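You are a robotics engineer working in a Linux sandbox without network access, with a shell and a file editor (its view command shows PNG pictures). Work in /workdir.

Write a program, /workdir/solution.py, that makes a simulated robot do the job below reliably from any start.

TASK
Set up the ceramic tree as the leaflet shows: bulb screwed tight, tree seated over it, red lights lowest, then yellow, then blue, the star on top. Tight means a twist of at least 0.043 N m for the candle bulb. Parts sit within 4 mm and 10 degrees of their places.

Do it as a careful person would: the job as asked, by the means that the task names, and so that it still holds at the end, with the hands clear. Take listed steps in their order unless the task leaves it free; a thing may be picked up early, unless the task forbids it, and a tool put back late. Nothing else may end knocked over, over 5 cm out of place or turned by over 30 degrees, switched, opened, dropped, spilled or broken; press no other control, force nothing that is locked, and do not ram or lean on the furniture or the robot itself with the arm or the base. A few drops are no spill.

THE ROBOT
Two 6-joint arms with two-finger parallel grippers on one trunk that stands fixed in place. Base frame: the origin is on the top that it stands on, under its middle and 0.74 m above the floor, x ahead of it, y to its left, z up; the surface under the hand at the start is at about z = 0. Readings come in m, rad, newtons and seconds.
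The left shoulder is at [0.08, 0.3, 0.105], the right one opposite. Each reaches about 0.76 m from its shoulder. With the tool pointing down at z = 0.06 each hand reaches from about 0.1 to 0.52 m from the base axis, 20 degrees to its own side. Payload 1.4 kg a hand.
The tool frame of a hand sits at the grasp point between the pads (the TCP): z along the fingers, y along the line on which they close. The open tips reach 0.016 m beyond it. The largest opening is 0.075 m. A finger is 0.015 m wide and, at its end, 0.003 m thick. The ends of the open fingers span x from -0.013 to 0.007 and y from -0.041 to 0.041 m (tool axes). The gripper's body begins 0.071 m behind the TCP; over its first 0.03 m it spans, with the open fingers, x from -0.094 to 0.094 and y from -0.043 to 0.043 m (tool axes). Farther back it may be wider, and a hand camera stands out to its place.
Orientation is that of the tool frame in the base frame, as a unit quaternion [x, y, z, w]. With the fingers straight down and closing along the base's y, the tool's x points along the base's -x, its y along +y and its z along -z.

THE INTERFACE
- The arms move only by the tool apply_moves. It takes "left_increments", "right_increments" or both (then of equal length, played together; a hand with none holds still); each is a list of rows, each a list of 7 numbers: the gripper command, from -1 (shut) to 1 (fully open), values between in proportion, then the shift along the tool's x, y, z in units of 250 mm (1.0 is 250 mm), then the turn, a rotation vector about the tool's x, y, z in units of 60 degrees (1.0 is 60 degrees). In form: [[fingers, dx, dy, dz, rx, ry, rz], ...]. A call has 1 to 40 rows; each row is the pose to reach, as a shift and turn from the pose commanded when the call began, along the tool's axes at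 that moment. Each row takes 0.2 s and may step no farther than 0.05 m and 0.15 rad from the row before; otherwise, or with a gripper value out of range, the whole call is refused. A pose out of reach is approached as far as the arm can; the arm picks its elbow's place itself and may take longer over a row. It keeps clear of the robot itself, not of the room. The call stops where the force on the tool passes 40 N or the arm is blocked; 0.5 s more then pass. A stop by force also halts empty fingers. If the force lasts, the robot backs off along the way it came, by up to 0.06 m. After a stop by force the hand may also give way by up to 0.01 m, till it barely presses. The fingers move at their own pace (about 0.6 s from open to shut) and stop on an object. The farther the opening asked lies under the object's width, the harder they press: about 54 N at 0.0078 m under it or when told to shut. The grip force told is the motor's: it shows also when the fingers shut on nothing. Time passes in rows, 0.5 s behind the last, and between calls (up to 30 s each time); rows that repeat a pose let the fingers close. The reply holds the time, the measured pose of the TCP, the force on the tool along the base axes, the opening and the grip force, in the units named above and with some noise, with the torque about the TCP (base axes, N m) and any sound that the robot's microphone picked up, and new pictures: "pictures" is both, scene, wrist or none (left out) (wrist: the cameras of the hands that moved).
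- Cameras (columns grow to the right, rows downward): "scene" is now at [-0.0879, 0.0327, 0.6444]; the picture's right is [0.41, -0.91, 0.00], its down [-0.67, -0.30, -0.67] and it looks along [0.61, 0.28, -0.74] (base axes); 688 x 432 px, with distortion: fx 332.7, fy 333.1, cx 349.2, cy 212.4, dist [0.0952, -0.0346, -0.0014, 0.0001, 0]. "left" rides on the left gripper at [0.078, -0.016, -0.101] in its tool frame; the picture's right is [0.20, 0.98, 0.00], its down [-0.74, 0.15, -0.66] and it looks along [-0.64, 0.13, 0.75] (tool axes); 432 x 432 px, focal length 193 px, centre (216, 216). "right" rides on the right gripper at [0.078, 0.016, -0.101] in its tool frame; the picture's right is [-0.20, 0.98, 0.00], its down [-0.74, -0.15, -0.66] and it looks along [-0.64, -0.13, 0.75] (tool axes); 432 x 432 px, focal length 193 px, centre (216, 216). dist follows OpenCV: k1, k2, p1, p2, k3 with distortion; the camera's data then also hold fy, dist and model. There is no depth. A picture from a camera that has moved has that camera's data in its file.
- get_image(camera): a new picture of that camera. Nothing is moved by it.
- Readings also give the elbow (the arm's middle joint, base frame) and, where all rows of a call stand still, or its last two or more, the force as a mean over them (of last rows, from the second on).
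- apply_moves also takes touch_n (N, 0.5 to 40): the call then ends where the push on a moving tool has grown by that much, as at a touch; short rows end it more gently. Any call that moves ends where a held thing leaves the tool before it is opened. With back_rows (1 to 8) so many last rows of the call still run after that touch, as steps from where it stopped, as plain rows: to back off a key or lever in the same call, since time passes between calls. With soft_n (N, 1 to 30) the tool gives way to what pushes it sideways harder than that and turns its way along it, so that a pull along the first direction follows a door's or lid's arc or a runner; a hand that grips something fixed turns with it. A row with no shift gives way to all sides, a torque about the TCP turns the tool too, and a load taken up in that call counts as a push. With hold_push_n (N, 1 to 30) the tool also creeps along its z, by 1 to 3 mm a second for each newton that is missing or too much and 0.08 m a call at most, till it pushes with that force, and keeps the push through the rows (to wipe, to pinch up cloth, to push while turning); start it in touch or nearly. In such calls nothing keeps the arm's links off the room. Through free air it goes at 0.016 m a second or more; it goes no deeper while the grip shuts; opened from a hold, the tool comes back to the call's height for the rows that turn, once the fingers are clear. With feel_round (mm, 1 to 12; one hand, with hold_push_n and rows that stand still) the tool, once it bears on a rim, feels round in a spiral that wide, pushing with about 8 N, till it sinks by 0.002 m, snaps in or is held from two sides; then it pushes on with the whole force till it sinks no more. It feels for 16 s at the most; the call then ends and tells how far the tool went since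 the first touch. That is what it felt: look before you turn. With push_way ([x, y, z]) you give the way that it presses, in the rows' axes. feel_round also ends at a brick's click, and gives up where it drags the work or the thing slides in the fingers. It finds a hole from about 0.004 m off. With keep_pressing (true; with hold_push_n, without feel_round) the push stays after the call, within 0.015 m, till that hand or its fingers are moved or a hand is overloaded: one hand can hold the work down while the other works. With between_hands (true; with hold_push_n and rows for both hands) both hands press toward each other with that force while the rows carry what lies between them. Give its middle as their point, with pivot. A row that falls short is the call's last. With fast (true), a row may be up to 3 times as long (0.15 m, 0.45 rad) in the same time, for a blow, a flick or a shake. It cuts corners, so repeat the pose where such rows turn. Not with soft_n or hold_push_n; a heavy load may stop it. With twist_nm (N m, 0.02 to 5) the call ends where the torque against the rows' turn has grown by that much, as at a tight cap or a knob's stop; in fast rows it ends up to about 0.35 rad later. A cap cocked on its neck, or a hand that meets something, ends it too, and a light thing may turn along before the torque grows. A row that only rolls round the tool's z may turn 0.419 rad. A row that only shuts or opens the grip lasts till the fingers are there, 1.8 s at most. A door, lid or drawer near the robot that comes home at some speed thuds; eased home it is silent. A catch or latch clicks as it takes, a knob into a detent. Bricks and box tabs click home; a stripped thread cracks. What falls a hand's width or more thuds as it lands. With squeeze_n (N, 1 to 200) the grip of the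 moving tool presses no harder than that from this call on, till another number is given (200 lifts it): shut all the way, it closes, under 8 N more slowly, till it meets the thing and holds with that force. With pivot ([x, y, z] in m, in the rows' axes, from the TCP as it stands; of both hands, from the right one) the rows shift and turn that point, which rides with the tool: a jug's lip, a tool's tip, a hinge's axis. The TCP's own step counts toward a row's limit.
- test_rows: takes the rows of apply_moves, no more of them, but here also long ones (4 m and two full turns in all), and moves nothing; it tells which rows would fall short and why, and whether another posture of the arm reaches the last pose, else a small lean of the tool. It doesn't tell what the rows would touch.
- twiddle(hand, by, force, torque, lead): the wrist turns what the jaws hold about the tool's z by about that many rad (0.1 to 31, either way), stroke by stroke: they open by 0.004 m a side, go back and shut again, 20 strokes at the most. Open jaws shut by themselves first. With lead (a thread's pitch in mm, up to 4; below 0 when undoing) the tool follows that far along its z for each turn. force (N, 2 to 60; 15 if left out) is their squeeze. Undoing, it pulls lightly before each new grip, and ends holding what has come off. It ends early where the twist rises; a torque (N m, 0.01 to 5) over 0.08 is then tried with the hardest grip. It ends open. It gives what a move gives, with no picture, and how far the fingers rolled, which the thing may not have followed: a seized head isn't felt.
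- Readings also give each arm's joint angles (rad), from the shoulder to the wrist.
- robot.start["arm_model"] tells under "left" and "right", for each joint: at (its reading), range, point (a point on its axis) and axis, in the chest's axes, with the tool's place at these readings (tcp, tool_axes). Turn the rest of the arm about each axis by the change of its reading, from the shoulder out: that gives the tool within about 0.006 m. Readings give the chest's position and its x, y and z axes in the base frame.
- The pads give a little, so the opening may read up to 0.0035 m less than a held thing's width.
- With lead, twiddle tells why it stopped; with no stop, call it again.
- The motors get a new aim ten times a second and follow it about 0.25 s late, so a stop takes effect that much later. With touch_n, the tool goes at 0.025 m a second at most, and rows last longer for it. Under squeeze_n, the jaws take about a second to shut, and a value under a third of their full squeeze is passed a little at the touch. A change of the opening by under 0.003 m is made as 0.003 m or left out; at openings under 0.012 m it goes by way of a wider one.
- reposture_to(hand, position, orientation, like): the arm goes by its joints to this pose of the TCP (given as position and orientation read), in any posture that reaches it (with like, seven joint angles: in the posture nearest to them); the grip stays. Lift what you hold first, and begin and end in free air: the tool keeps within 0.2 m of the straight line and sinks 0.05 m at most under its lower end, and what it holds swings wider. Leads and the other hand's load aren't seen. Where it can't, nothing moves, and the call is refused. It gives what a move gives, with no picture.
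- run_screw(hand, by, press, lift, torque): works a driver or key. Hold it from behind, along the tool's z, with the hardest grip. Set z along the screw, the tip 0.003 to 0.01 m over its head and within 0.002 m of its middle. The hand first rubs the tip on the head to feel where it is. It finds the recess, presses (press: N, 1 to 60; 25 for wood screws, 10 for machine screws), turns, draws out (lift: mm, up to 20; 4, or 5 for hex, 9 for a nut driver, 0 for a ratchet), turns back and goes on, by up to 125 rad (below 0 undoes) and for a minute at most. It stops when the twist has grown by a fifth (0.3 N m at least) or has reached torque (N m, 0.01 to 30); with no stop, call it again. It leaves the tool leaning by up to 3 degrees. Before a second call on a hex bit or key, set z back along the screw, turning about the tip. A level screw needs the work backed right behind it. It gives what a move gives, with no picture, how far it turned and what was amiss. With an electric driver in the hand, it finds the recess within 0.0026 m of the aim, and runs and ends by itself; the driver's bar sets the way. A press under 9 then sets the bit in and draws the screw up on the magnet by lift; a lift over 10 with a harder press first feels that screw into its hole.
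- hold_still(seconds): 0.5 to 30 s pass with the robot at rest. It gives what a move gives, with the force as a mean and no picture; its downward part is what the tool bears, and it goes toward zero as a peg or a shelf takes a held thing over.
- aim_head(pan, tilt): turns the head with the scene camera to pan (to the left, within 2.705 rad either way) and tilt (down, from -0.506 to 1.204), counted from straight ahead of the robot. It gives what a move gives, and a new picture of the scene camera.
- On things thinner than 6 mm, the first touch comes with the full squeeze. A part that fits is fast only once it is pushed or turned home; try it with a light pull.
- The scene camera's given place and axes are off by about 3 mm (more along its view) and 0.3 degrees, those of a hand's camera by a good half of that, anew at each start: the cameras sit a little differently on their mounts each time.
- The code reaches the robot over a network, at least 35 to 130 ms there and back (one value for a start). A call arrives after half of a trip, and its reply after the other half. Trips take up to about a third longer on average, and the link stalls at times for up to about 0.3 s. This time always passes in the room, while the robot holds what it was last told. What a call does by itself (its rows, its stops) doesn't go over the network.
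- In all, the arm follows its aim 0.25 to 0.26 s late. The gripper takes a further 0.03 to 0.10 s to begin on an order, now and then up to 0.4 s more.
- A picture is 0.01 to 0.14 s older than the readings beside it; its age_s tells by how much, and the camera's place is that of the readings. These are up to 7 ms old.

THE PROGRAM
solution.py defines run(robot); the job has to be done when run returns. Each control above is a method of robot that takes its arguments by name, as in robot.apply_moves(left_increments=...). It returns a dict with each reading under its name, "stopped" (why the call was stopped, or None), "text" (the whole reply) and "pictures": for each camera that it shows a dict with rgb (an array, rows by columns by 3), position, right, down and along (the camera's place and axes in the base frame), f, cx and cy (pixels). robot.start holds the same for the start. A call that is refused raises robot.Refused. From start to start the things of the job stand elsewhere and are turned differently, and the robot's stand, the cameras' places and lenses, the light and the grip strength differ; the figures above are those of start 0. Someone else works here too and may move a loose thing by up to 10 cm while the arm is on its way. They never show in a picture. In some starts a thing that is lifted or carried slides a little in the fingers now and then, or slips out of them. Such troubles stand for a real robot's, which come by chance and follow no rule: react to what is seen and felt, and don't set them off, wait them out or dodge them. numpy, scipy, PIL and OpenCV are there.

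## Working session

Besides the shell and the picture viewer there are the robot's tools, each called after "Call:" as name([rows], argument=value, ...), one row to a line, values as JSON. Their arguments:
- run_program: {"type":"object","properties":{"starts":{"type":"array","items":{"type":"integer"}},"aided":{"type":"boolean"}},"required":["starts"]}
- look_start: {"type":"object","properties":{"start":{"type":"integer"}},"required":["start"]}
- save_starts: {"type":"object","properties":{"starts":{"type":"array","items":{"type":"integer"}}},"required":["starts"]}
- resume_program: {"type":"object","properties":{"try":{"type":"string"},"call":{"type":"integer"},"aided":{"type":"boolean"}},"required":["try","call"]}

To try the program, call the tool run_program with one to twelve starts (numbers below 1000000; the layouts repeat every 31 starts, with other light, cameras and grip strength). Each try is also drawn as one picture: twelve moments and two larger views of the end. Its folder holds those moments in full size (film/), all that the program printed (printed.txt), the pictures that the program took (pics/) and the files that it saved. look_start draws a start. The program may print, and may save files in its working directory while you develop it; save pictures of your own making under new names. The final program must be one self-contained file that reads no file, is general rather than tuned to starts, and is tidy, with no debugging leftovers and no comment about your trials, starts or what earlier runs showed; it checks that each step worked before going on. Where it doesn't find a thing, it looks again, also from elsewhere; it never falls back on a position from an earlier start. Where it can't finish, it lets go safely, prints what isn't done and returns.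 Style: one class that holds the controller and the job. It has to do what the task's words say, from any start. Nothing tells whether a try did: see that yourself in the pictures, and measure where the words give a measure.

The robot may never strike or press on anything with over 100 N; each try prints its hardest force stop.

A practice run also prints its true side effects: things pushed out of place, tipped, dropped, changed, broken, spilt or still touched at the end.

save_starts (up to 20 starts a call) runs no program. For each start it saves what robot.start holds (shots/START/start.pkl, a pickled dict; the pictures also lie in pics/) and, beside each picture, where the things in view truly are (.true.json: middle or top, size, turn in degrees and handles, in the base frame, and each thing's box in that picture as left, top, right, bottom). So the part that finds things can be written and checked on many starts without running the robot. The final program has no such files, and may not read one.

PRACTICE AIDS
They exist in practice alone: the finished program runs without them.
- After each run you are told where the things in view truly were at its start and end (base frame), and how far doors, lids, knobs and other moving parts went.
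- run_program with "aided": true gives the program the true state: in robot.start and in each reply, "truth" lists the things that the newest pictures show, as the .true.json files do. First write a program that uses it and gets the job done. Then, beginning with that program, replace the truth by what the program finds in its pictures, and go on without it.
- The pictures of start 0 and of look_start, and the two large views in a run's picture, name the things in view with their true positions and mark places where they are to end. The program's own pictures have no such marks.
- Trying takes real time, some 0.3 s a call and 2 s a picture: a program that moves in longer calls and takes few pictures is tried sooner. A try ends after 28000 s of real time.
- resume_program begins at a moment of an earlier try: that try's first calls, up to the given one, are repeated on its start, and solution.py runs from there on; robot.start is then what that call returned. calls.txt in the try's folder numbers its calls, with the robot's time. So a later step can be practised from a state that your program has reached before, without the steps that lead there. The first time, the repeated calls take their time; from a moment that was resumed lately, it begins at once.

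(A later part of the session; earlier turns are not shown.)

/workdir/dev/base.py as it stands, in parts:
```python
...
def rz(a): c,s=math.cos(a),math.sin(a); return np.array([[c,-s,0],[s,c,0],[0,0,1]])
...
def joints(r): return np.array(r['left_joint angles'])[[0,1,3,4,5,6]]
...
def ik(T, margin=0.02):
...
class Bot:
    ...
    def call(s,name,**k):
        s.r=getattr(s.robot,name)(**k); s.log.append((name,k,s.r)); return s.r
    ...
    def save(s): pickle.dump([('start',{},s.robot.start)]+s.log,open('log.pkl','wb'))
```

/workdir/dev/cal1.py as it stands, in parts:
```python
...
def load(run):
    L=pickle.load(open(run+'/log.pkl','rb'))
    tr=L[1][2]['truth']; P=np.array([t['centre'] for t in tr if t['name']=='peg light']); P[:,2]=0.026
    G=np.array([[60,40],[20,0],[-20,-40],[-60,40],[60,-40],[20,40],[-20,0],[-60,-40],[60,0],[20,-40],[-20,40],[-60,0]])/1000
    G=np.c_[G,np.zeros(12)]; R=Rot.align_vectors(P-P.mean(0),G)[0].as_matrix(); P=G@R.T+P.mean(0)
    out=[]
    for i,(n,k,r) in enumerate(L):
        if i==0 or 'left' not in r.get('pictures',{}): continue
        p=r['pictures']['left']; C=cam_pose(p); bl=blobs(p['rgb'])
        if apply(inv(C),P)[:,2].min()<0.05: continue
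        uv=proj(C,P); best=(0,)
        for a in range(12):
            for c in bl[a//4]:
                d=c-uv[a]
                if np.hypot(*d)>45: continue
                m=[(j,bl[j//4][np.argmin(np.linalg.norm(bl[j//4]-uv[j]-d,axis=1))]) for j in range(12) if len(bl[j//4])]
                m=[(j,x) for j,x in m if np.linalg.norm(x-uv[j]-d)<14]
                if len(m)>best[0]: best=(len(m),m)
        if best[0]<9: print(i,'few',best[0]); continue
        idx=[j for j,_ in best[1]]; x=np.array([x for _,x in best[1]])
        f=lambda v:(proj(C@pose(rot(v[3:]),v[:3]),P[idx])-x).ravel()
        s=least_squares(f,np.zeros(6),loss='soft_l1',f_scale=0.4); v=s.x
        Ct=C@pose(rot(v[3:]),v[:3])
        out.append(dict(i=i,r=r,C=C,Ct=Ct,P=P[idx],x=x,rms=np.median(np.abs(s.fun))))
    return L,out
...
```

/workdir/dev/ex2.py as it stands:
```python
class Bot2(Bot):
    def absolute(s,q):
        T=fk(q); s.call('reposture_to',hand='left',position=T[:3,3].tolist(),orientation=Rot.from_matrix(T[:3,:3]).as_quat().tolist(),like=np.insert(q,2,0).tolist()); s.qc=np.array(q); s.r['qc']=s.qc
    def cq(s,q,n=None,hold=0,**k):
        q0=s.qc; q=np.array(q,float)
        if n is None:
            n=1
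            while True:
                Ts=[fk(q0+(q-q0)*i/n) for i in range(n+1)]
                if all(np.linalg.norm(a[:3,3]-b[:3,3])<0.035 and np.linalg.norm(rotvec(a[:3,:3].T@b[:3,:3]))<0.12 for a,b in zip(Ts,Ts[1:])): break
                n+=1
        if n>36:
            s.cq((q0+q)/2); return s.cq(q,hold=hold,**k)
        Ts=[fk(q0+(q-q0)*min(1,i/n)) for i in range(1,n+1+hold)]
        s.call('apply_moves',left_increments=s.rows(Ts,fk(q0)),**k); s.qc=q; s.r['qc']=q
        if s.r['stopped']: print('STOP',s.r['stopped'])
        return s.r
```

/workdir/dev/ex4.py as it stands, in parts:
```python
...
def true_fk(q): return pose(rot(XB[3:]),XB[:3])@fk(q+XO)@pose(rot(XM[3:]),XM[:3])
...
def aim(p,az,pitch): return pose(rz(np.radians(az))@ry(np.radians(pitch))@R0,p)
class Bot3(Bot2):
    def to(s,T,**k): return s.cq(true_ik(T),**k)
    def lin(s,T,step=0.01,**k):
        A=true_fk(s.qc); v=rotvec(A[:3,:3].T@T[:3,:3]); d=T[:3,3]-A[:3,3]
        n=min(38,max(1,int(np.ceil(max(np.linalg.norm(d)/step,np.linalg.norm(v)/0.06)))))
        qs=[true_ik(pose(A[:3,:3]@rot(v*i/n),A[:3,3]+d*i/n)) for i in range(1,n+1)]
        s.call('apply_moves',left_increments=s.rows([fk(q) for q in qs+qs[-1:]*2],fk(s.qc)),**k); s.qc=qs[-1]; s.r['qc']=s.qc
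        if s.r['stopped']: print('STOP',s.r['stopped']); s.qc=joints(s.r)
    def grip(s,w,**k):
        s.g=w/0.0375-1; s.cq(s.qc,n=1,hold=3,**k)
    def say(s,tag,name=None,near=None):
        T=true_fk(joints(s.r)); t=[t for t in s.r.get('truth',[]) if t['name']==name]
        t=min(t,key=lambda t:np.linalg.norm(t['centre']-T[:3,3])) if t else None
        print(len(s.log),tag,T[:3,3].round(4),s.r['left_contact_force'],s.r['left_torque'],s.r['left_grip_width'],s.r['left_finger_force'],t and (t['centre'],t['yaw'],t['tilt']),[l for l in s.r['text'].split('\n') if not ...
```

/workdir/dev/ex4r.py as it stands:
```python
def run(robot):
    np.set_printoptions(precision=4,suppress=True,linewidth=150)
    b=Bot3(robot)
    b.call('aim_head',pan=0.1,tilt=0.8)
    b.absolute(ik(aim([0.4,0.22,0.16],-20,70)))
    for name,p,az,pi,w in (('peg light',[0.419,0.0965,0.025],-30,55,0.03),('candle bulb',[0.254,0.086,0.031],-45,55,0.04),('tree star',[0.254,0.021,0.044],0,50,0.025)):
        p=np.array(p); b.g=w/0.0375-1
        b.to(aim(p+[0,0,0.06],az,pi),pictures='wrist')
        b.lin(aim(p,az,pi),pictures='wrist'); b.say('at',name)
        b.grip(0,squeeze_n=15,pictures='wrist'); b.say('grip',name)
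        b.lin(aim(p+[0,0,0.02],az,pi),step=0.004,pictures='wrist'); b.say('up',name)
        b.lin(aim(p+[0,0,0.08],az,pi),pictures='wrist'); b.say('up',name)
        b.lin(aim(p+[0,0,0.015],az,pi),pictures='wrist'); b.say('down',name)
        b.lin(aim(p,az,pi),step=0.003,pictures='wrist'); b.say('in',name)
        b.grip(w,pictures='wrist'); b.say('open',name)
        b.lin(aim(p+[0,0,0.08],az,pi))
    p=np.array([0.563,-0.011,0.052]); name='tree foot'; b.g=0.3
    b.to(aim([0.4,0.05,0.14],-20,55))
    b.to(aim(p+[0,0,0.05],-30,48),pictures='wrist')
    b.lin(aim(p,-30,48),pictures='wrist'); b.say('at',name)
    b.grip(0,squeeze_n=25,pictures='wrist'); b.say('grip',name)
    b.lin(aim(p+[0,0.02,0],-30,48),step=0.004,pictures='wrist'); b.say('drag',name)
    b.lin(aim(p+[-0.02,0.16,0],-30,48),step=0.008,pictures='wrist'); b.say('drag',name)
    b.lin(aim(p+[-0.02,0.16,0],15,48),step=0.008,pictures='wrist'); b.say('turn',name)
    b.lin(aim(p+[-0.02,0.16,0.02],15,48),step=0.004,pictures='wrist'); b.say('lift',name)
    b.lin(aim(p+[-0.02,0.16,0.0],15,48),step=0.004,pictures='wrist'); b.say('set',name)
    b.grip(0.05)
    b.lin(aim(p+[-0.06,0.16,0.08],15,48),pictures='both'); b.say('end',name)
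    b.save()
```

View /workdir/my/m.jpg

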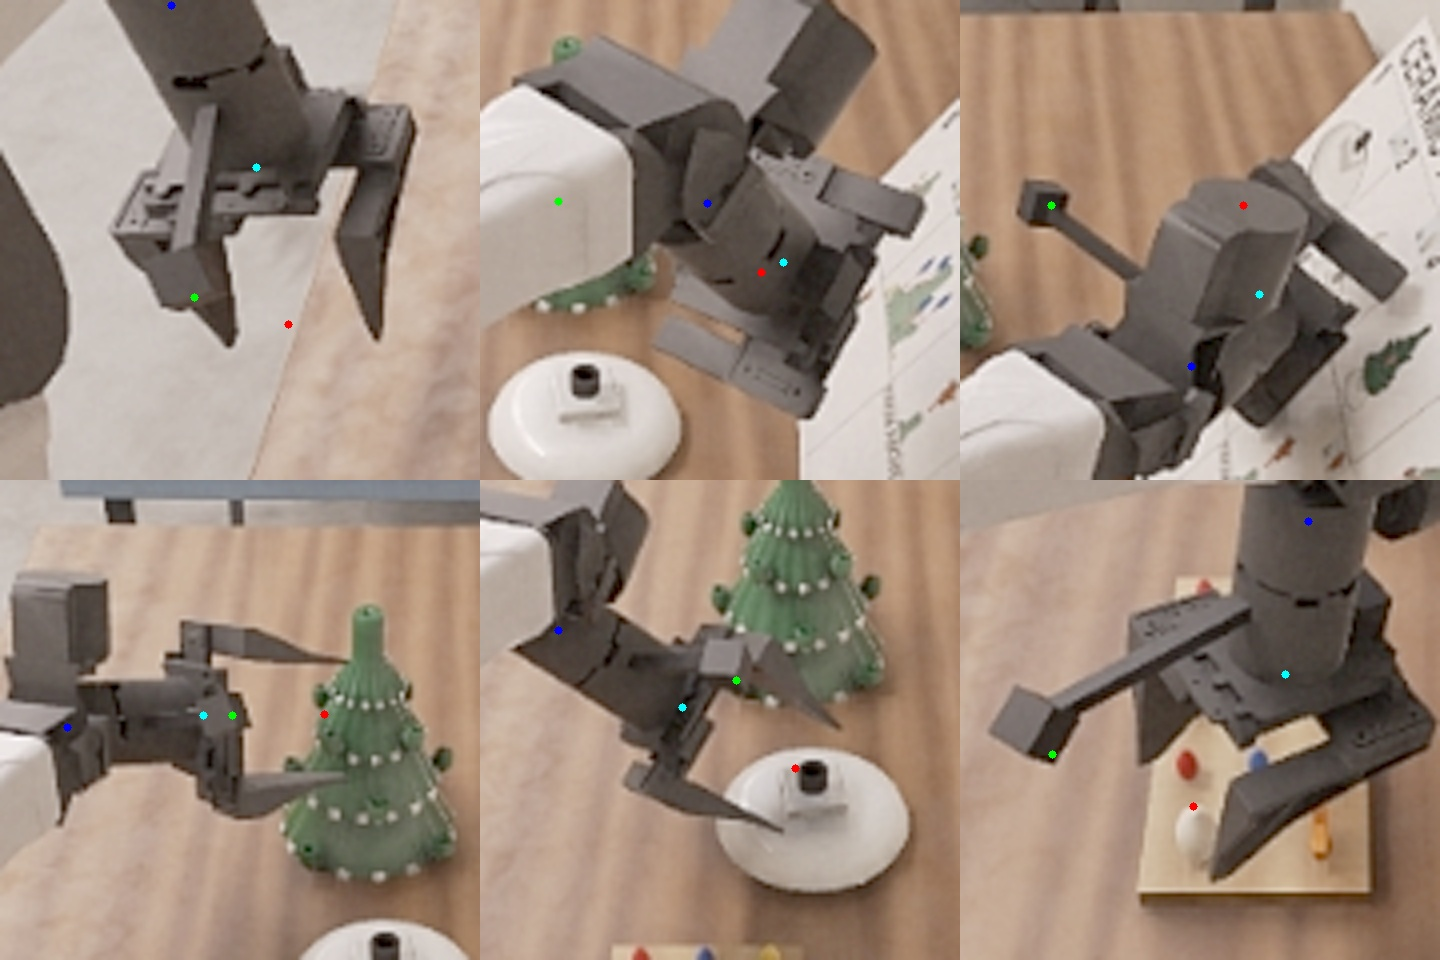

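```bash
cd /workdir; ls runs/007_start8/pics | tr '\n' ' ' | cut -c1-600; cat > dev/lm.py <<'E'
import sys,cv2,pickle,numpy as np
# lm.py run cols scale crop idx[s] ...   (hand pictures turned upright)
run,cols,sc=sys.argv[1],int(sys.argv[2]),float(sys.argv[3]); x0,y0,x1,y1=map(int,sys.argv[4].split(','))
L=pickle.load(open(run+'/log.pkl','rb')); ims=[]
for a in sys.argv[5:]:
    cam='scene' if a.endswith('s') else 'left'
    im=L[int(a.rstrip('s'))][2]['pictures'][cam]['rgb']
    if im.ndim==1: im=cv2.imdecode(im,1)
    im=im[y0:y1,x0:x1,::-1]
    if cam=='left': im=im[::-1,::-1]
    im=cv2.resize(im,None,fx=sc,fy=sc,interpolation=cv2.INTER_CUBIC if sc>1 else cv2.INTER_AREA)
    im=(255*(im/255)**0.8).astype(np.uint8)
    cv2.putText(im,a,(3,14),0,0.5,(0,255,255),1); ims.append(im)
h=max(i.shape[0] for i in ims); w=max(i.shape[1] for i in ims); rows=-(-len(ims)//cols)
g=np.zeros((rows*h,cols*w,3),np.uint8)
for k,i in enumerate(ims): g[k//cols*h:k//cols*h+i.shape[0],k%cols*w:k%cols*w+i.shape[1]]=i
cv2.imwrite('my/m.jpg',g,[cv2.IMWRITE_JPEG_QUALITY,92])
E
rm my/m.jpg; python3 dev/lm.py runs/007_start8 4 2.6 135,130,295,290 4 5 7 13 16 22 25 32
```

```text
000_left.json 000_left.png 000_right.json 000_right.png 000_scene.json 000_scene.png 001_scene.json 001_scene.png 003_left.json 003_left.png 004_left.json 004_left.png 005_left.json 005_left.png 007_left.json 007_left.png 008_left.json 008_left.png 009_left.json 009_left.png 011_left.json 011_left.png 012_left.json 012_left.png 015_left.json 015_left.png 016_left.json 016_left.png 017_left.json 017_left.png 019_left.json 019_left.png 020_left.json 020_left.png 021_left.json 021_left.png 023_left.json 023_left.png 024_left.json 024_left.png 027_left.json 027_left.png 028_left.json 028_left.png 
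```

View /workdir/my/m.jpg

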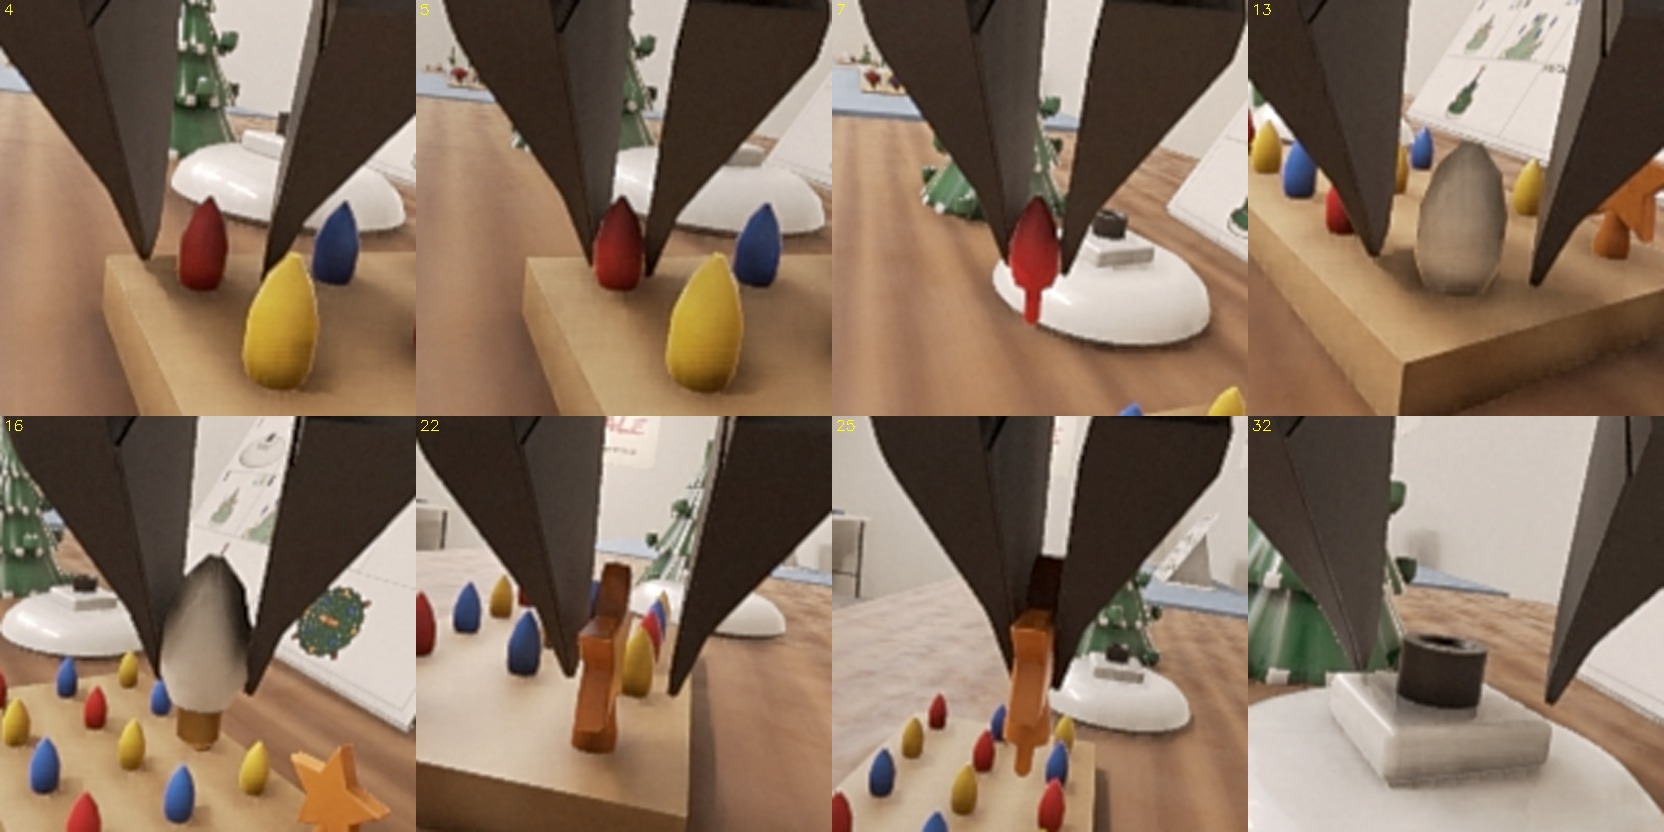

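```bash
cd /workdir; cat > dev/ex5r.py <<'E'
def tr(b,name): return [t for t in b.r['truth'] if t['name']==name][0]
def run(robot):
    np.set_printoptions(precision=4,suppress=True,linewidth=150)
    b=Bot3(robot)
    b.call('aim_head',pan=0.1,tilt=0.8)
    b.absolute(ik(aim([0.4,0.22,0.16],-20,70)))
    p=np.array([0.563,-0.011,0.058]); name='tree foot'; b.g=0.3
    b.to(aim(p+[0,0,0.05],-30,48))
    b.lin(aim(p,-30,48))
    b.grip(0,squeeze_n=200)
    b.lin(aim(p+[0,0.07,0.01],-25,48),step=0.008)
    b.lin(aim(p+[-0.04,0.19,0.01],-20,48),step=0.008,pictures='wrist'); b.say('drag',name)
    b.cq(joints(b.r))
    b.grip(0.05)
    T=true_fk(b.qc); T[2,3]+=0.06; b.lin(T,pictures='wrist'); F=np.array(tr(b,name)['centre']); b.say('foot',name)
    name='candle bulb'; p=np.array([0.251,0.089,0.036]); az=-45; pi=58; b.g=0.05
    b.to(aim(p+[0,0,0.06],az,pi))
    b.lin(aim(p,az,pi),pictures='wrist'); b.say('at',name)
    b.grip(0,squeeze_n=15,pictures='wrist'); b.say('grip',name)
    b.lin(aim(p+[0,0,0.08],az,pi),step=0.004,pictures='wrist'); b.say('up',name)
    p=F*[1,1,0]+[0,0,0.095]; az=35
    b.to(aim(p+[0,0,0.03],az,pi))
    for i in range(4):
        b.lin(aim(p,az,pi),pictures='wrist'); b.say('over',name)
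        p+=(F*[1,1,0]+[0,0,0.083]-tr(b,name)['centre'])*0.8
    p[2]-=0.02
    b.lin(aim(p,az,pi),step=0.002,pictures='wrist'); b.say('down',name)
    off=rz(-np.radians(az))@(p-F)
    P=lambda az,dz=0:aim(F+rz(np.radians(az))@off+[0,0,dz],az,pi)
    for k in range(12):
        for az in (2,-31,-65):
            b.lin(P(az),pictures='wrist'); b.say('turn %d'%az,name)
        b.lin(P(az,0.006)); b.grip(0.034,pictures='wrist'); b.say('open',name)
        b.lin(P(35,0.006)); b.grip(0,squeeze_n=10,pictures='wrist'); b.say('grip',name)
    b.grip(0.05)
    b.lin(P(35,0.08),pictures='both')
    b.save()
E
cat dev/base.py dev/ex2.py dev/ex4.py dev/ex5r.py > solution.py
```

```text
(no output)
```

Call:
run_program(starts=[8], aided=true)

```text
start 8: the program ran to its end; ended at 298 s after 106 calls; force stops 0; side effects: none; picture: runs/008_start8/film.png
truly, at the start (base frame, m): tree foot middle [0.563, -0.011, 0.027], turned -172.0 degrees; glazed tree middle [0.762, 0.0, 0.094], turned -173.0 degrees; peg light middle [0.419, 0.097, 0.022], turned -180.0 degrees; peg light middle [0.379, 0.056, 0.022], turned -180.0 degrees; peg light middle [0.339, 0.016, 0.022], turned -180.0 degrees; peg light middle [0.299, 0.096, 0.022], turned -180.0 degrees; peg light middle [0.419, 0.017, 0.022], turned -180.0 degrees; peg light middle [0.379, 0.096, 0.022], turned -180.0 degrees; peg light middle [0.339, 0.056, 0.022], turned -180.0 degrees; peg light middle [0.299, 0.016, 0.022], turned -180.0 degrees; peg light middle [0.419, 0.057, 0.022], turned -180.0 degrees; peg light middle [0.379, 0.016, 0.022], turned -180.0 degrees; peg light middle [0.339, 0.096, 0.022], turned -180.0 degrees; peg light middle [0.299, 0.056, 0.022], turned -180.0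 degrees; tree star middle [0.254, 0.021, 0.035], turned -180.0 degrees; candle bulb middle [0.254, 0.086, 0.029], turned -180.0 degrees
truly, at the end (base frame, m): tree foot middle [0.519, 0.159, 0.027], turned -169.0 degrees; glazed tree middle [0.762, 0.0, 0.094], turned -173.0 degrees; peg light middle [0.419, 0.097, 0.022], turned -180.0 degrees; peg light middle [0.379, 0.057, 0.022], turned -180.0 degrees; peg light middle [0.339, 0.016, 0.022], turned -180.0 degrees; peg light middle [0.299, 0.096, 0.022], turned -180.0 degrees; peg light middle [0.419, 0.017, 0.022], turned -180.0 degrees; peg light middle [0.379, 0.097, 0.022], turned -180.0 degrees; peg light middle [0.339, 0.056, 0.022], turned -180.0 degrees; peg light middle [0.299, 0.016, 0.022], turned -180.0 degrees; peg light middle [0.419, 0.057, 0.022], turned -180.0 degrees; peg light middle [0.379, 0.017, 0.022], turned -180.0 degrees; peg light middle [0.339, 0.096, 0.022], turned -180.0 degrees; peg light middle [0.299, 0.056, 0.022], turned -180.0 degrees; tree star middle [0.254, 0.021, 0.035], turned -180.0 degrees; candle bulb middle [0.519, 0.159, 0.067], turned 79.0 degrees
[0.52, 0.159, 0.068], -177.0, 0) []
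76 grip [0.515  0.1553 0.081 ] [-0.3, 0.4, 1.2] [-0.06, -0.03, 0.02] 0.0213 12.6 ([0.52, 0.159, 0.068], -177.0, 0) []
77 turn 2 [0.5152 0.1584 0.0804] [1.0, -0.6, 2.8] [0.06, 0.08, 0.02] 0.0213 11.9 ([0.52, 0.159, 0.067], 151.0, 0) []
78 turn -31 [0.5164 0.1609 0.0806] [-2.0, -0.4, 0.1] [0.01, -0.05, 0.05] 0.0213 12.1 ([0.52, 0.159, 0.067], 118.0, 0) []
79 turn -65 [0.5198 0.1638 0.0806] [-2.9, -0.3, -0.2] [0.0, -0.01, 0.09] 0.0213 12.1 ([0.52, 0.159, 0.067], 84.0, 0) []
81 open [0.5181 0.1638 0.0796] [0.1, 0.4, -0.1] [0.0, -0.08, 0.03] 0.0343 0.1 ([0.52, 0.159, 0.067], 84.0, 0) []
83 grip [0.5161 0.1559 0.0808] [-1.4, 1.3, -0.3] [-0.11, -0.03, 0.0] 0.021 10.0 ([0.52, 0.159, 0.067], 84.0, 0) []
84 turn 2 [0.5198 0.1589 0.08  ] [0.9, -1.0, 1.4] [0.06, 0.04, 0.11] 0.0206 8.5 ([0.52, 0.159, 0.067], 80.0, 0) []
85 turn -31 [0.52   0.1594 0.0792] [-0.4, -0.8, -0.2] [0.01, 0.0, 0.12] 0.0206 8.7 ([0.52, 0.159, 0.067], 80.0, 0) []
86 turn -65 [0.5212 0.1601 0.0794] [-1.3, -0.5, 0.4] [-0.06, 0.0, 0.17] 0.021 10.3 ([0.52, 0.159, 0.067], 80.0, 0) []
88 open [0.5183 0.1618 0.0794] [1.2, -0.9, 0.1] [-0.04, -0.04, 0.05] 0.0339 0.0 ([0.52, 0.159, 0.067], 80.0, 0) []
90 grip [0.5152 0.1561 0.0813] [-1.1, 0.7, 0.8] [-0.03, -0.04, -0.02] 0.0206 10.7 ([0.52, 0.159, 0.067], 80.0, 0) []
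91 turn 2 [0.5191 0.1591 0.0799] [0.7, -0.5, 1.7] [0.06, 0.1, 0.18] 0.0206 9.6 ([0.52, 0.159, 0.067], 80.0, 0) []
92 turn -31 [0.5201 0.1599 0.0797] [-0.5, -0.8, 0.5] [0.02, -0.08, 0.21] 0.0206 10.5 ([0.52, 0.159, 0.067], 80.0, 0) []
93 turn -65 [0.5209 0.1594 0.0801] [-1.3, -0.4, -0.5] [-0.04, -0.05, 0.14] 0.021 11.3 ([0.52, 0.159, 0.067], 80.0, 0) []
95 open [0.5169 0.162  0.0823] [-0.6, -0.5, 0.3] [-0.02, -0.02, 0.0] 0.0339 0.1 ([0.519, 0.159, 0.067], 80.0, 0) []
97 grip [0.5158 0.1564 0.0822] [-2.5, 1.2, -0.3] [-0.09, -0.05, 0.02] 0.0206 9.6 ([0.52, 0.159, 0.067], 80.0, 0) []
98 turn 2 [0.5169 0.1597 0.0809] [0.7, -1.0, 1.8] [0.03, 0.0, 0.17] 0.0206 9.9 ([0.52, 0.159, 0.067], 79.0, 0) []
99 turn -31 [0.5186 0.1608 0.0805] [-1.0, -0.5, 0.6] [0.01, -0.04, 0.18] 0.0206 10.5 ([0.519, 0.159, 0.067], 79.0, 0) []
100 turn -65 [0.5197 0.1607 0.0806] [-1.5, 0.0, 0.4] [-0.14, -0.04, 0.16] 0.021 10.0 ([0.519, 0.159, 0.067], 79.0, 0) []
102 open [0.5172 0.1626 0.0814] [-1.9, -0.3, -0.4] [0.0, -0.04, 0.06] 0.0339 0.1 ([0.519, 0.159, 0.067], 79.0, 0) []
104 grip [0.5146 0.1563 0.0809] [-2.2, 1.8, 0.5] [-0.04, -0.04, -0.04] 0.021 8.7 ([0.519, 0.159, 0.067], 79.0, 0) []
```

```bash
cd /workdir; head -52 runs/008_start8/printed.txt | tr -s ' ' | tr -d ','
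```

```text
7 drag [0.5231 0.163 0.0627] [2.7 -4.9 -1.9] [0.21 -0.12 -0.08] 0.0213 58.0 ([0.522 0.158 0.028] -167.0 1) []
10 foot [0.5223 0.1616 0.1185] [0.5 -0.5 -0.5] [-0.03 -0.03 -0.02] 0.0504 0.1 ([0.521 0.158 0.027] -168.0 0) []
12 at [0.2517 0.0879 0.0351] [0.5 0.7 -0.3] [0.03 0.03 0.0] 0.0395 0.1 ([0.254 0.086 0.029] -180.0 0) []
13 grip [0.2512 0.0883 0.0345] [-1.1 0.5 0.2] [-0.03 0.01 0.03] 0.0206 13.6 ([0.253 0.086 0.029] 180.0 0) []
14 up [0.2512 0.0892 0.1125] [0.0 -1.4 -0.7] [0.01 -0.03 0.02] 0.0206 13.8 ([0.253 0.087 0.107] 180.0 0) []
16 over [0.5212 0.157 0.0927] [1.8 -1.3 0.0] [0.0 0.03 -0.04] 0.0206 13.7 ([0.525 0.158 0.085] -100.0 1) []
17 over [0.5171 0.1576 0.0907] [1.8 -0.7 0.1] [-0.04 0.04 -0.04] 0.0206 13.7 ([0.521 0.16 0.082] -100.0 2) []
18 over [0.5176 0.1574 0.0909] [0.0 1.2 -0.9] [-0.01 0.0 0.0] 0.0206 13.9 ([0.522 0.16 0.083] -100.0 1) []
19 over [0.5174 0.1555 0.0912] [0.8 0.1 -0.7] [0.01 0.0 -0.02] 0.0206 13.9 ([0.522 0.159 0.083] -100.0 1) []
20 down [0.5164 0.1546 0.0808] [2.3 -1.8 3.0] [0.02 0.17 -0.04] 0.0206 13.4 ([0.521 0.158 0.073] -100.0 0) []
21 turn 2 [0.5167 0.1582 0.0805] [1.8 -1.9 2.2] [0.02 0.04 0.02] 0.0206 14.0 ([0.521 0.158 0.073] -133.0 0) []
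22 turn -31 [0.5183 0.1601 0.0801] [-0.2 0.4 1.2] [0.08 0.08 0.06] 0.0206 14.1 ([0.521 0.158 0.073] -165.0 0) []
23 turn -65 [0.521 0.1624 0.0799] [0.7 -0.6 1.5] [-0.02 -0.04 0.02] 0.0206 13.1 ([0.521 0.158 0.072] 161.0 0) []
25 open [0.5203 0.1606 0.0803] [1.5 0.2 0.3] [0.0 -0.02 0.0] 0.0339 0.1 ([0.521 0.158 0.072] 161.0 0) []
27 grip [0.5154 0.1546 0.0801] [-0.9 1.1 0.2] [-0.07 -0.09 0.01] 0.021 12.1 ([0.521 0.158 0.072] 161.0 0) []
28 turn 2 [0.5157 0.1587 0.0796] [1.3 -0.4 1.4] [0.14 0.11 0.02] 0.021 12.3 ([0.521 0.158 0.072] 129.0 0) []
29 turn -31 [0.5168 0.161 0.0795] [-2.5 -0.2 0.0] [0.01 -0.1 0.04] 0.021 12.2 ([0.521 0.158 0.072] 97.0 0) []
30 turn -65 [0.5194 0.162 0.0789] [-7.3 0.5 -0.1] [-0.02 0.02 0.06] 0.021 11.9 ([0.521 0.158 0.072] 64.0 0) []
32 open [0.5172 0.1619 0.0792] [-1.3 0.0 -1.0] [-0.02 -0.03 0.02] 0.0339 0.1 ([0.521 0.158 0.072] 64.0 0) []
34 grip [0.5157 0.1548 0.0802] [-1.2 2.1 -0.8] [-0.03 -0.02 -0.02] 0.0213 10.3 ([0.521 0.158 0.072] 63.0 0) []
35 turn 2 [0.5164 0.159 0.0795] [0.6 -1.2 2.0] [0.15 0.08 0.01] 0.0213 10.1 ([0.521 0.158 0.071] 31.0 0) []
36 turn -31 [0.5177 0.1613 0.0792] [-2.1 -0.6 -0.1] [0.05 -0.08 0.04] 0.0213 10.2 ([0.521 0.158 0.071] -2.0 0) []
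37 turn -65 [0.52 0.1628 0.0785] [-1.7 0.4 0.1] [-0.05 -0.06 0.0] 0.0213 10.3 ([0.521 0.158 0.071] -36.0 0) []
39 open [0.52 0.1626 0.079 ] [-0.6 0.0 -0.5] [-0.04 -0.1 -0.03] 0.0343 0.0 ([0.521 0.158 0.071] -37.0 0) []
41 grip [0.516 0.1549 0.0795] [0.4 -0.2 -0.5] [0.01 0.06 0.01] 0.021 9.1 ([0.521 0.158 0.071] -36.0 0) []
42 turn 2 [0.517 0.158 0.0795] [-0.7 0.2 0.6] [0.06 0.05 0.04] 0.021 8.7 ([0.521 0.158 0.071] -70.0 0) []
43 turn -31 [0.518 0.1611 0.0786] [0.0 -0.2 0.8] [0.05 0.08 0.02] 0.021 8.7 ([0.521 0.158 0.071] -103.0 0) []
44 turn -65 [0.5202 0.1612 0.0787] [-2.3 0.2 -0.7] [-0.02 0.06 0.05] 0.021 8.1 ([0.521 0.158 0.07] -138.0 0) []
46 open [0.5167 0.1627 0.0788] [-0.9 -1.0 -0.5] [-0.01 -0.04 0.01] 0.0339 0.1 ([0.521 0.158 0.07] -139.0 0) []
48 grip [0.5153 0.1546 0.0818] [-1.0 1.0 -0.1] [-0.05 -0.02 -0.01] 0.021 10.9 ([0.521 0.158 0.07] -139.0 0) []
49 turn 2 [0.5154 0.1586 0.0803] [-0.4 0.5 1.6] [0.02 -0.03 0.02] 0.021 11.4 ([0.521 0.158 0.07] -171.0 0) []
50 turn -31 [0.5166 0.1615 0.0796] [-3.0 0.8 1.8] [-0.03 -0.09 0.01] 0.021 10.7 ([0.521 0.158 0.07] 157.0 0) []
51 turn -65 [0.5192 0.1624 0.08 ] [-2.2 0.9 -0.1] [-0.07 0.03 0.03] 0.021 10.4 ([0.521 0.158 0.07] 123.0 0) []
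53 open [0.5189 0.1634 0.0801] [-1.6 -0.1 -0.3] [0.01 -0.08 -0.02] 0.0339 0.0 ([0.52 0.159 0.07] 123.0 0) []
55 grip [0.5144 0.1547 0.079 ] [1.6 -1.0 1.2] [-0.07 0.04 -0.07] 0.0213 12.1 ([0.52 0.159 0.07] 122.0 0) []
56 turn 2 [0.5147 0.1589 0.0792] [-0.8 0.3 2.1] [0.04 -0.02 0.05] 0.0213 12.1 ([0.52 0.159 0.069] 90.0 0) []
57 turn -31 [0.5163 0.1616 0.0784] [-3.0 0.7 1.0] [0.04 -0.09 0.05] 0.0213 12.1 ([0.52 0.159 0.069] 57.0 0) []
58 turn -65 [0.5189 0.163 0.0785] [-0.1 0.0 0.6] [0.05 0.06 0.05] 0.0213 11.8 ([0.52 0.159 0.069] 22.0 0) []
60 open [0.5184 0.1631 0.0788] [-1.5 -0.1 -0.8] [-0.05 -0.07 -0.02] 0.0343 0.0 ([0.52 0.159 0.069] 22.0 0) []
62 grip [0.5147 0.1544 0.0815] [1.6 -0.7 0.7] [-0.03 0.11 -0.05] 0.021 9.1 ([0.52 0.159 0.069] 21.0 0) []
63 turn 2 [0.5147 0.1585 0.0802] [0.0 -0.1 2.9] [0.0 0.11 0.07] 0.021 9.0 ([0.52 0.159 0.069] -11.0 0) []
64 turn -31 [0.5161 0.1611 0.0803] [-2.0 0.9 1.2] [0.04 -0.03 0.02] 0.021 9.0 ([0.52 0.159 0.068] -44.0 0) []
65 turn -65 [0.5192 0.1638 0.0796] [-2.2 -0.1 0.6] [0.02 -0.06 0.03] 0.021 9.0 ([0.52 0.159 0.068] -79.0 0) []
67 open [0.5184 0.1639 0.0801] [-1.0 -0.8 0.2] [0.02 -0.01 0.03] 0.0339 0.1 ([0.52 0.159 0.068] -79.0 0) []
69 grip [0.5165 0.1566 0.0807] [-0.4 0.4 0.0] [-0.04 0.04 -0.03] 0.0213 9.9 ([0.52 0.159 0.068] -79.0 0) []
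70 turn 2 [0.517 0.159 0.0801] [2.5 0.4 4.0] [0.04 -0.02 0.04] 0.021 9.1 ([0.52 0.159 0.068] -111.0 0) []
71 turn -31 [0.5182 0.1609 0.0803] [-0.4 -1.0 0.8] [0.07 0.05 0.06] 0.021 7.8 ([0.52 0.159 0.068] -143.0 0) []
72 turn -65 [0.5194 0.1604 0.0795] [4.9 -1.2 2.6] [0.0 0.07 -0.01] 0.021 8.7 ([0.52 0.159 0.068] -177.0 0) []
74 open [0.5181 0.1627 0.0806] [-1.7 0.2 -0.9] [-0.02 -0.07 -0.01] 0.0339 0.0 ([0.52 0.159 0.068] -177.0 0) []
76 grip [0.515 0.1553 0.081 ] [-0.3 0.4 1.2] [-0.06 -0.03 0.02] 0.0213 12.6 ([0.52 0.159 0.068] -177.0 0) []
77 turn 2 [0.5152 0.1584 0.0804] [1.0 -0.6 2.8] [0.06 0.08 0.02] 0.0213 11.9 ([0.52 0.159 0.067] 151.0 0) []
78 turn -31 [0.5164 0.1609 0.0806] [-2.0 -0.4 0.1] [0.01 -0.05 0.05] 0.0213 12.1 ([0.52 0.159 0.067] 118.0 0) []
```

```bash
cd /workdir; cat > dev/ex6r.py <<'E'
def tr(b,name): return [t for t in b.r['truth'] if t['name']==name][0]
def run(robot):
    np.set_printoptions(precision=4,suppress=True,linewidth=150)
    b=Bot3(robot)
    b.absolute(ik(aim([0.5,0.1,0.2],-25,40)))
    name='glazed tree'; F=np.array([0.519,0.159,0]); Fy=-169
    u=rz(np.radians(-23))[:,0]
    p=np.array([0.762,0,0.103])+rz(np.radians(142))[:,0]*0.048-u*0.007; b.g=0.032/0.0375-1; az=-23; pi=14
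    b.to(aim(p-u*0.04+[0,0,0.07],az,pi))
    b.lin(aim(p-u*0.02,az,pi),pictures='wrist'); b.say('pre',name)
    b.lin(aim(p,az,pi),pictures='wrist'); b.say('at',name)
    b.grip(0,squeeze_n=200,pictures='wrist'); b.say('grip',name)
    for i in range(1,5):
        b.lin(aim(p-u*0.02*i+[0,0,0.008],az,pi),step=0.004,pictures='wrist'); b.say('drag',name)
    b.cq(joints(b.r)); b.grip(0.035)
    b.lin(aim(p-u*0.12+[0,0,0.08],az,pi),pictures='wrist'); b.say('back',name)
    t=tr(b,name); p=np.array(t['centre']); p[2]=0.174; pi=20; b.g=0.3
    b.lin(aim(p-u*0.04,az,pi))
    b.lin(aim(p,az,pi),pictures='wrist'); b.say('at',name)
    b.grip(0,pictures='wrist'); b.say('grip',name)
    for dz in (0.02,0.04,0.06):
        b.lin(aim(p+[0,0,dz]-u*dz*0.3,az,pi),step=0.005,pictures='wrist'); b.say('lift',name)
    b.lin(aim(p+[0,0,0.14]-u*0.06,az,pi),pictures='both'); b.say('lift',name)
    p=F+[0,0,0.31]
    for z in (0.2,0.2,0.16,0.145,0.145):
        b.lin(aim(p,az,pi),pictures='both'); b.say('over',name)
        t=tr(b,name); p+=(F+[0,0,z]-t['centre']); az+=Fy-t['yaw']
    for i in range(6):
        p[2]-=0.008
        b.lin(aim(p,az,pi),step=0.003,pictures='both'); b.say('down %.3f'%p[2],name)
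    b.grip(0.05,pictures='both'); b.say('open',name)
    b.lin(aim(p-u*0.06+[0,0,0.02],az,pi),pictures='both'); b.say('back',name); b.say('back','tree foot')
    b.save()
E
cat dev/base.py dev/ex2.py dev/ex4.py dev/ex6r.py > solution.py
```

```text
(no output)
```

Call:
resume_program(try="008_start8", call=106, aided=true)

```text
start 8: the program ran to its end; ended at 358 s after 32 calls; force stops 0; side effects: none; picture: runs/009_start8/film.png
truly, at the start (base frame, m): tree foot middle [0.563, -0.011, 0.027], turned -172.0 degrees; glazed tree middle [0.762, 0.0, 0.094], turned -173.0 degrees; peg light middle [0.419, 0.097, 0.022], turned -180.0 degrees; peg light middle [0.379, 0.056, 0.022], turned -180.0 degrees; peg light middle [0.339, 0.016, 0.022], turned -180.0 degrees; peg light middle [0.299, 0.096, 0.022], turned -180.0 degrees; peg light middle [0.419, 0.017, 0.022], turned -180.0 degrees; peg light middle [0.379, 0.096, 0.022], turned -180.0 degrees; peg light middle [0.339, 0.056, 0.022], turned -180.0 degrees; peg light middle [0.299, 0.016, 0.022], turned -180.0 degrees; peg light middle [0.419, 0.057, 0.022], turned -180.0 degrees; peg light middle [0.379, 0.016, 0.022], turned -180.0 degrees; peg light middle [0.339, 0.096, 0.022], turned -180.0 degrees; peg light middle [0.299, 0.056, 0.022], turned -180.0 degrees; tree star middle [0.254, 0.021, 0.035], turned -180.0 degrees; candle bulb middle [0.254, 0.086, 0.029], turned -180.0 degrees
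truly, at the end (base frame, m): tree foot middle [0.519, 0.159, 0.027], turned -169.0 degrees; glazed tree middle [0.519, 0.159, 0.122], turned -169.0 degrees; peg light middle [0.419, 0.097, 0.022], turned -180.0 degrees; peg light middle [0.379, 0.057, 0.022], turned -180.0 degrees; peg light middle [0.339, 0.016, 0.022], turned -180.0 degrees; peg light middle [0.299, 0.096, 0.022], turned -180.0 degrees; peg light middle [0.419, 0.017, 0.022], turned -180.0 degrees; peg light middle [0.379, 0.097, 0.022], turned -180.0 degrees; peg light middle [0.339, 0.056, 0.022], turned -180.0 degrees; peg light middle [0.299, 0.016, 0.022], turned -180.0 degrees; peg light middle [0.419, 0.057, 0.022], turned -180.0 degrees; peg light middle [0.379, 0.017, 0.022], turned -180.0 degrees; peg light middle [0.339, 0.096, 0.022], turned -180.0 degrees; peg light middle [0.299, 0.056, 0.022], turned -180.0 degrees; tree star middle [0.254, 0.021, 0.035], turned -180.0 degrees; tree leaflet middle [0.516, -0.256, 0.133], turned 174.0 degrees
 back [0.6071 0.078  0.1802] [1.8, -0.4, 0.2] [-0.05, -0.01, 0.02] 0.035 0.0 ([0.69, 0.03, 0.094], -171.0, 0) []
14 at [0.6888 0.0313 0.1772] [-2.7, 2.1, -0.6] [-0.02, -0.05, -0.02] 0.049 0.0 ([0.69, 0.03, 0.094], -171.0, 0) []
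15 grip [0.6887 0.0307 0.1769] [-2.4, 0.6, 0.0] [0.17, -0.06, 0.02] 0.0234 58.2 ([0.69, 0.031, 0.094], -171.0, 0) []
16 lift [0.6854 0.0331 0.1784] [0.7, 0.1, -1.4] [0.03, -0.18, -0.01] 0.0234 58.3 ([0.687, 0.032, 0.094], -171.0, 0) []
17 lift [0.6765 0.0357 0.1789] [0.4, -0.7, -3.9] [-0.01, -0.18, -0.11] 0.0234 57.9 ([0.678, 0.036, 0.094], -171.0, 0) []
18 lift [0.6658 0.0419 0.182 ] [-2.8, 2.2, -6.0] [-0.03, -0.15, -0.01] 0.0234 58.0 ([0.664, 0.042, 0.096], -170.0, 2) []
19 lift [0.6291 0.0556 0.2645] [9.8, -4.4, 0.4] [0.02, 0.01, 0.0] 0.0234 58.0 ([0.628, 0.058, 0.178], -170.0, 2) []
20 over [0.5114 0.161  0.2638] [2.0, -1.6, -3.3] [-0.01, -0.02, 0.05] 0.0234 57.8 ([0.51, 0.16, 0.18], -169.0, 2) []
21 over [0.5191 0.16   0.2858] [-2.7, 0.4, -6.9] [-0.03, -0.03, 0.03] 0.0234 58.0 ([0.518, 0.159, 0.201], -169.0, 2) []
22 over [0.5206 0.1606 0.284 ] [-1.4, 0.7, -6.5] [-0.02, -0.03, 0.01] 0.0234 58.2 ([0.519, 0.16, 0.2], -169.0, 2) []
23 over [0.5199 0.1618 0.2389] [1.4, -0.9, -4.2] [-0.01, 0.01, 0.07] 0.0234 58.1 ([0.517, 0.161, 0.155], -169.0, 3) []
24 over [0.5206 0.1608 0.2319] [0.9, -0.7, -3.5] [-0.02, 0.03, 0.02] 0.0234 57.7 ([0.519, 0.161, 0.147], -169.0, 3) []
25 down 0.269 [0.52   0.1597 0.2215] [0.8, 0.9, -5.0] [0.03, 0.01, 0.04] 0.0234 57.8 ([0.518, 0.16, 0.137], -169.0, 3) []
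26 down 0.261 [0.5215 0.158  0.2167] [3.5, -0.5, -3.9] [0.03, -0.02, -0.01] 0.0234 58.3 ([0.52, 0.159, 0.132], -169.0, 2) []
27 down 0.253 [0.5213 0.1589 0.2139] [2.1, 0.9, -2.6] [-0.03, -0.07, -0.02] 0.0234 57.8 ([0.521, 0.16, 0.13], -169.0, 2) []
28 down 0.245 [0.521  0.1591 0.2072] [1.5, -0.1, -2.7] [0.04, 0.09, 0.04] 0.0234 57.9 ([0.521, 0.16, 0.123], -169.0, 1) []
29 down 0.237 [0.5229 0.1592 0.2069] [1.0, -0.5, -1.2] [0.13, 0.1, 0.04] 0.0234 58.5 ([0.522, 0.159, 0.123], -169.0, 2) []
30 down 0.229 [0.5234 0.1581 0.2065] [1.0, -0.4, -0.5] [0.08, 0.13, 0.05] 0.0234 58.4 ([0.522, 0.159, 0.123], -169.0, 2) []
31 open [0.5306 0.1551 0.2188] [1.4, -0.5, -0.2] [0.02, 0.05, 0.06] 0.0497 0.1 ([0.519, 0.159, 0.122], -169.0, 0) []
32 back [0.4771 0.1756 0.2492] [1.6, -0.4, 0.2] [0.0, 0.0, 0.03] 0.0497 0.0 ([0.519, 0.159, 0.122], -169.0, 0) []
32 back [0.4771 0.1756 0.2492] [1.6, -0.4, 0.2] [0.0, 0.0, 0.03] 0.0497 0.0 ([0.519, 0.159, 0.027], -169.0, 0) []
```

```bash
cd /workdir; head -8 runs/009_start8/printed.txt | tr -s ' ' | tr -d ','; python3 dev/lm.py runs/009_start8 4 0.95 0,0,432,432 4 14 23 32; cp my/m.jpg my/m1.jpg;  python3 dev/lm.py runs/009_start8 4 2.05 190,70,390,270 21s 24s 28s 32s; python3 -c "
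import cv2,numpy as np
a=cv2.imread('my/m1.jpg');b=cv2.imread('my/m.jpg');w=min(a.shape[1],b.shape[1]);cv2.imwrite('my/m.jpg',np.vstack([a[:,:w],b[:,:w]]))"
```

```text
3 pre [0.6981 0.0391 0.1051] [-1.0 0.6 -0.1] [0.01 0.04 0.02] 0.0308 0.1 ([0.762 0.0 0.094] -173.0 0) []
4 at [0.7168 0.0314 0.1063] [-8.8 2.7 -0.4] [-0.02 -0.09 -0.02] 0.0308 0.1 ([0.762 0.0 0.094] -173.0 0) []
5 grip [0.717 0.0321 0.1063] [-3.9 1.2 -0.6] [-0.01 -0.1 0.01] 0.015 58.3 ([0.762 0.0 0.094] -172.0 0) []
6 drag [0.702 0.0392 0.106 ] [3.4 -2.4 -0.8] [-0.01 -0.07 0.04] 0.015 57.7 ([0.747 0.006 0.094] -172.0 0) []
7 drag [0.6824 0.0457 0.1064] [4.2 -2.6 -0.6] [0.0 -0.04 -0.02] 0.015 58.4 ([0.728 0.014 0.094] -172.0 0) []
8 drag [0.663 0.0547 0.1062] [4.3 -1.5 -0.9] [0.05 0.02 0.03] 0.015 58.4 ([0.708 0.023 0.094] -171.0 0) []
9 drag [0.6446 0.0622 0.1058] [3.2 -1.7 -0.5] [0.05 -0.03 0.02] 0.015 57.6 ([0.69 0.03 0.094] -171.0 0) []
12 back [0.6071 0.078 0.1802] [1.8 -0.4 0.2] [-0.05 -0.01 0.02] 0.035 0.0 ([0.69 0.03 0.094] -171.0 0) []
```

View /workdir/my/m.jpg

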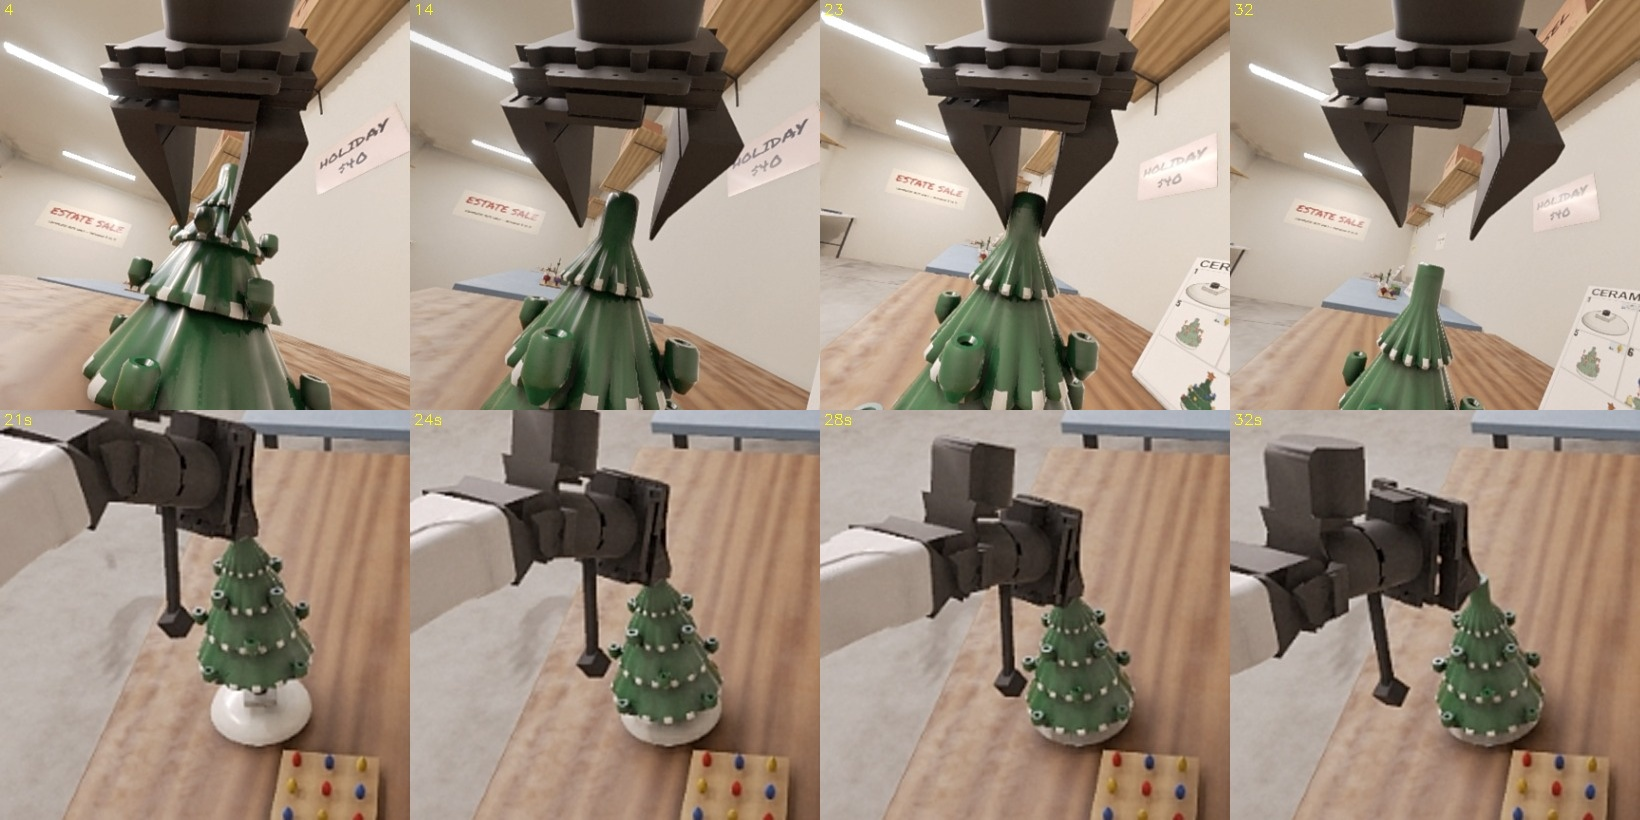

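```bash
cd /workdir; tail -2 runs/009_start8/calls.txt | cut -c1-200; cat > dev/ex7r.py <<'E'
def tr(b,name): return [t for t in b.r['truth'] if t['name']==name][0]
def run(robot):
    np.set_printoptions(precision=4,suppress=True,linewidth=150)
    b=Bot3(robot); b.g=0.0
    b.absolute(ik(aim([0.42,0.19,0.25],-20,40)))
    name='glazed tree'; F=np.array([0.519,0.159,0])
    def views():
        b.g=0.015/0.0375-1
        for az in (30,-20,-70):
            u=rz(np.radians(az))[:,0]
            for r,z,pi in ((0.01,0.26,40),(0.06,0.19,50),(0.08,0.15,55),(0.095,0.11,55),(0.1,0.16,68),(0.06,0.25,40)):
                try: b.lin(aim(F-u*r+[0,0,z],az,pi),step=0.02,pictures='wrist')
                except TypeError: print('no',az,r)
    views()
    for a0,a1,pi in ((35,-70,25),(-70,-30,25)):
        p=F+[0,0,0.204]; b.g=0.2
        b.lin(aim(p+[0,0,0.05],a0,pi))
        b.lin(aim(p,a0,pi),pictures='wrist'); b.say('at',name)
        b.grip(0,squeeze_n=200,pictures='wrist'); b.say('grip',name)
        for az in np.linspace(a0,a1,4)[1:]:
            b.lin(aim(p,az,pi),pictures='both'); b.say('turn %d'%az,name); print(tr(b,'tree foot'))
        b.cq(joints(b.r)); b.grip(0.045,pictures='both'); b.say('open',name)
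        b.lin(aim(p+[0,0,0.05],a1,pi))
        F=np.array(tr(b,name)['centre'])*[1,1,0] if 'truth' in b.r and b.r['truth'] else F
        if a1==-70: views()
    b.to(aim([0.35,0.25,0.2],-20,50),pictures='both')
    b.save()
E
cat dev/base.py dev/ex2.py dev/ex4.py dev/ex7r.py > solution.py
```

```text
137 355.8 s apply_moves
138 358.2 s apply_moves
```

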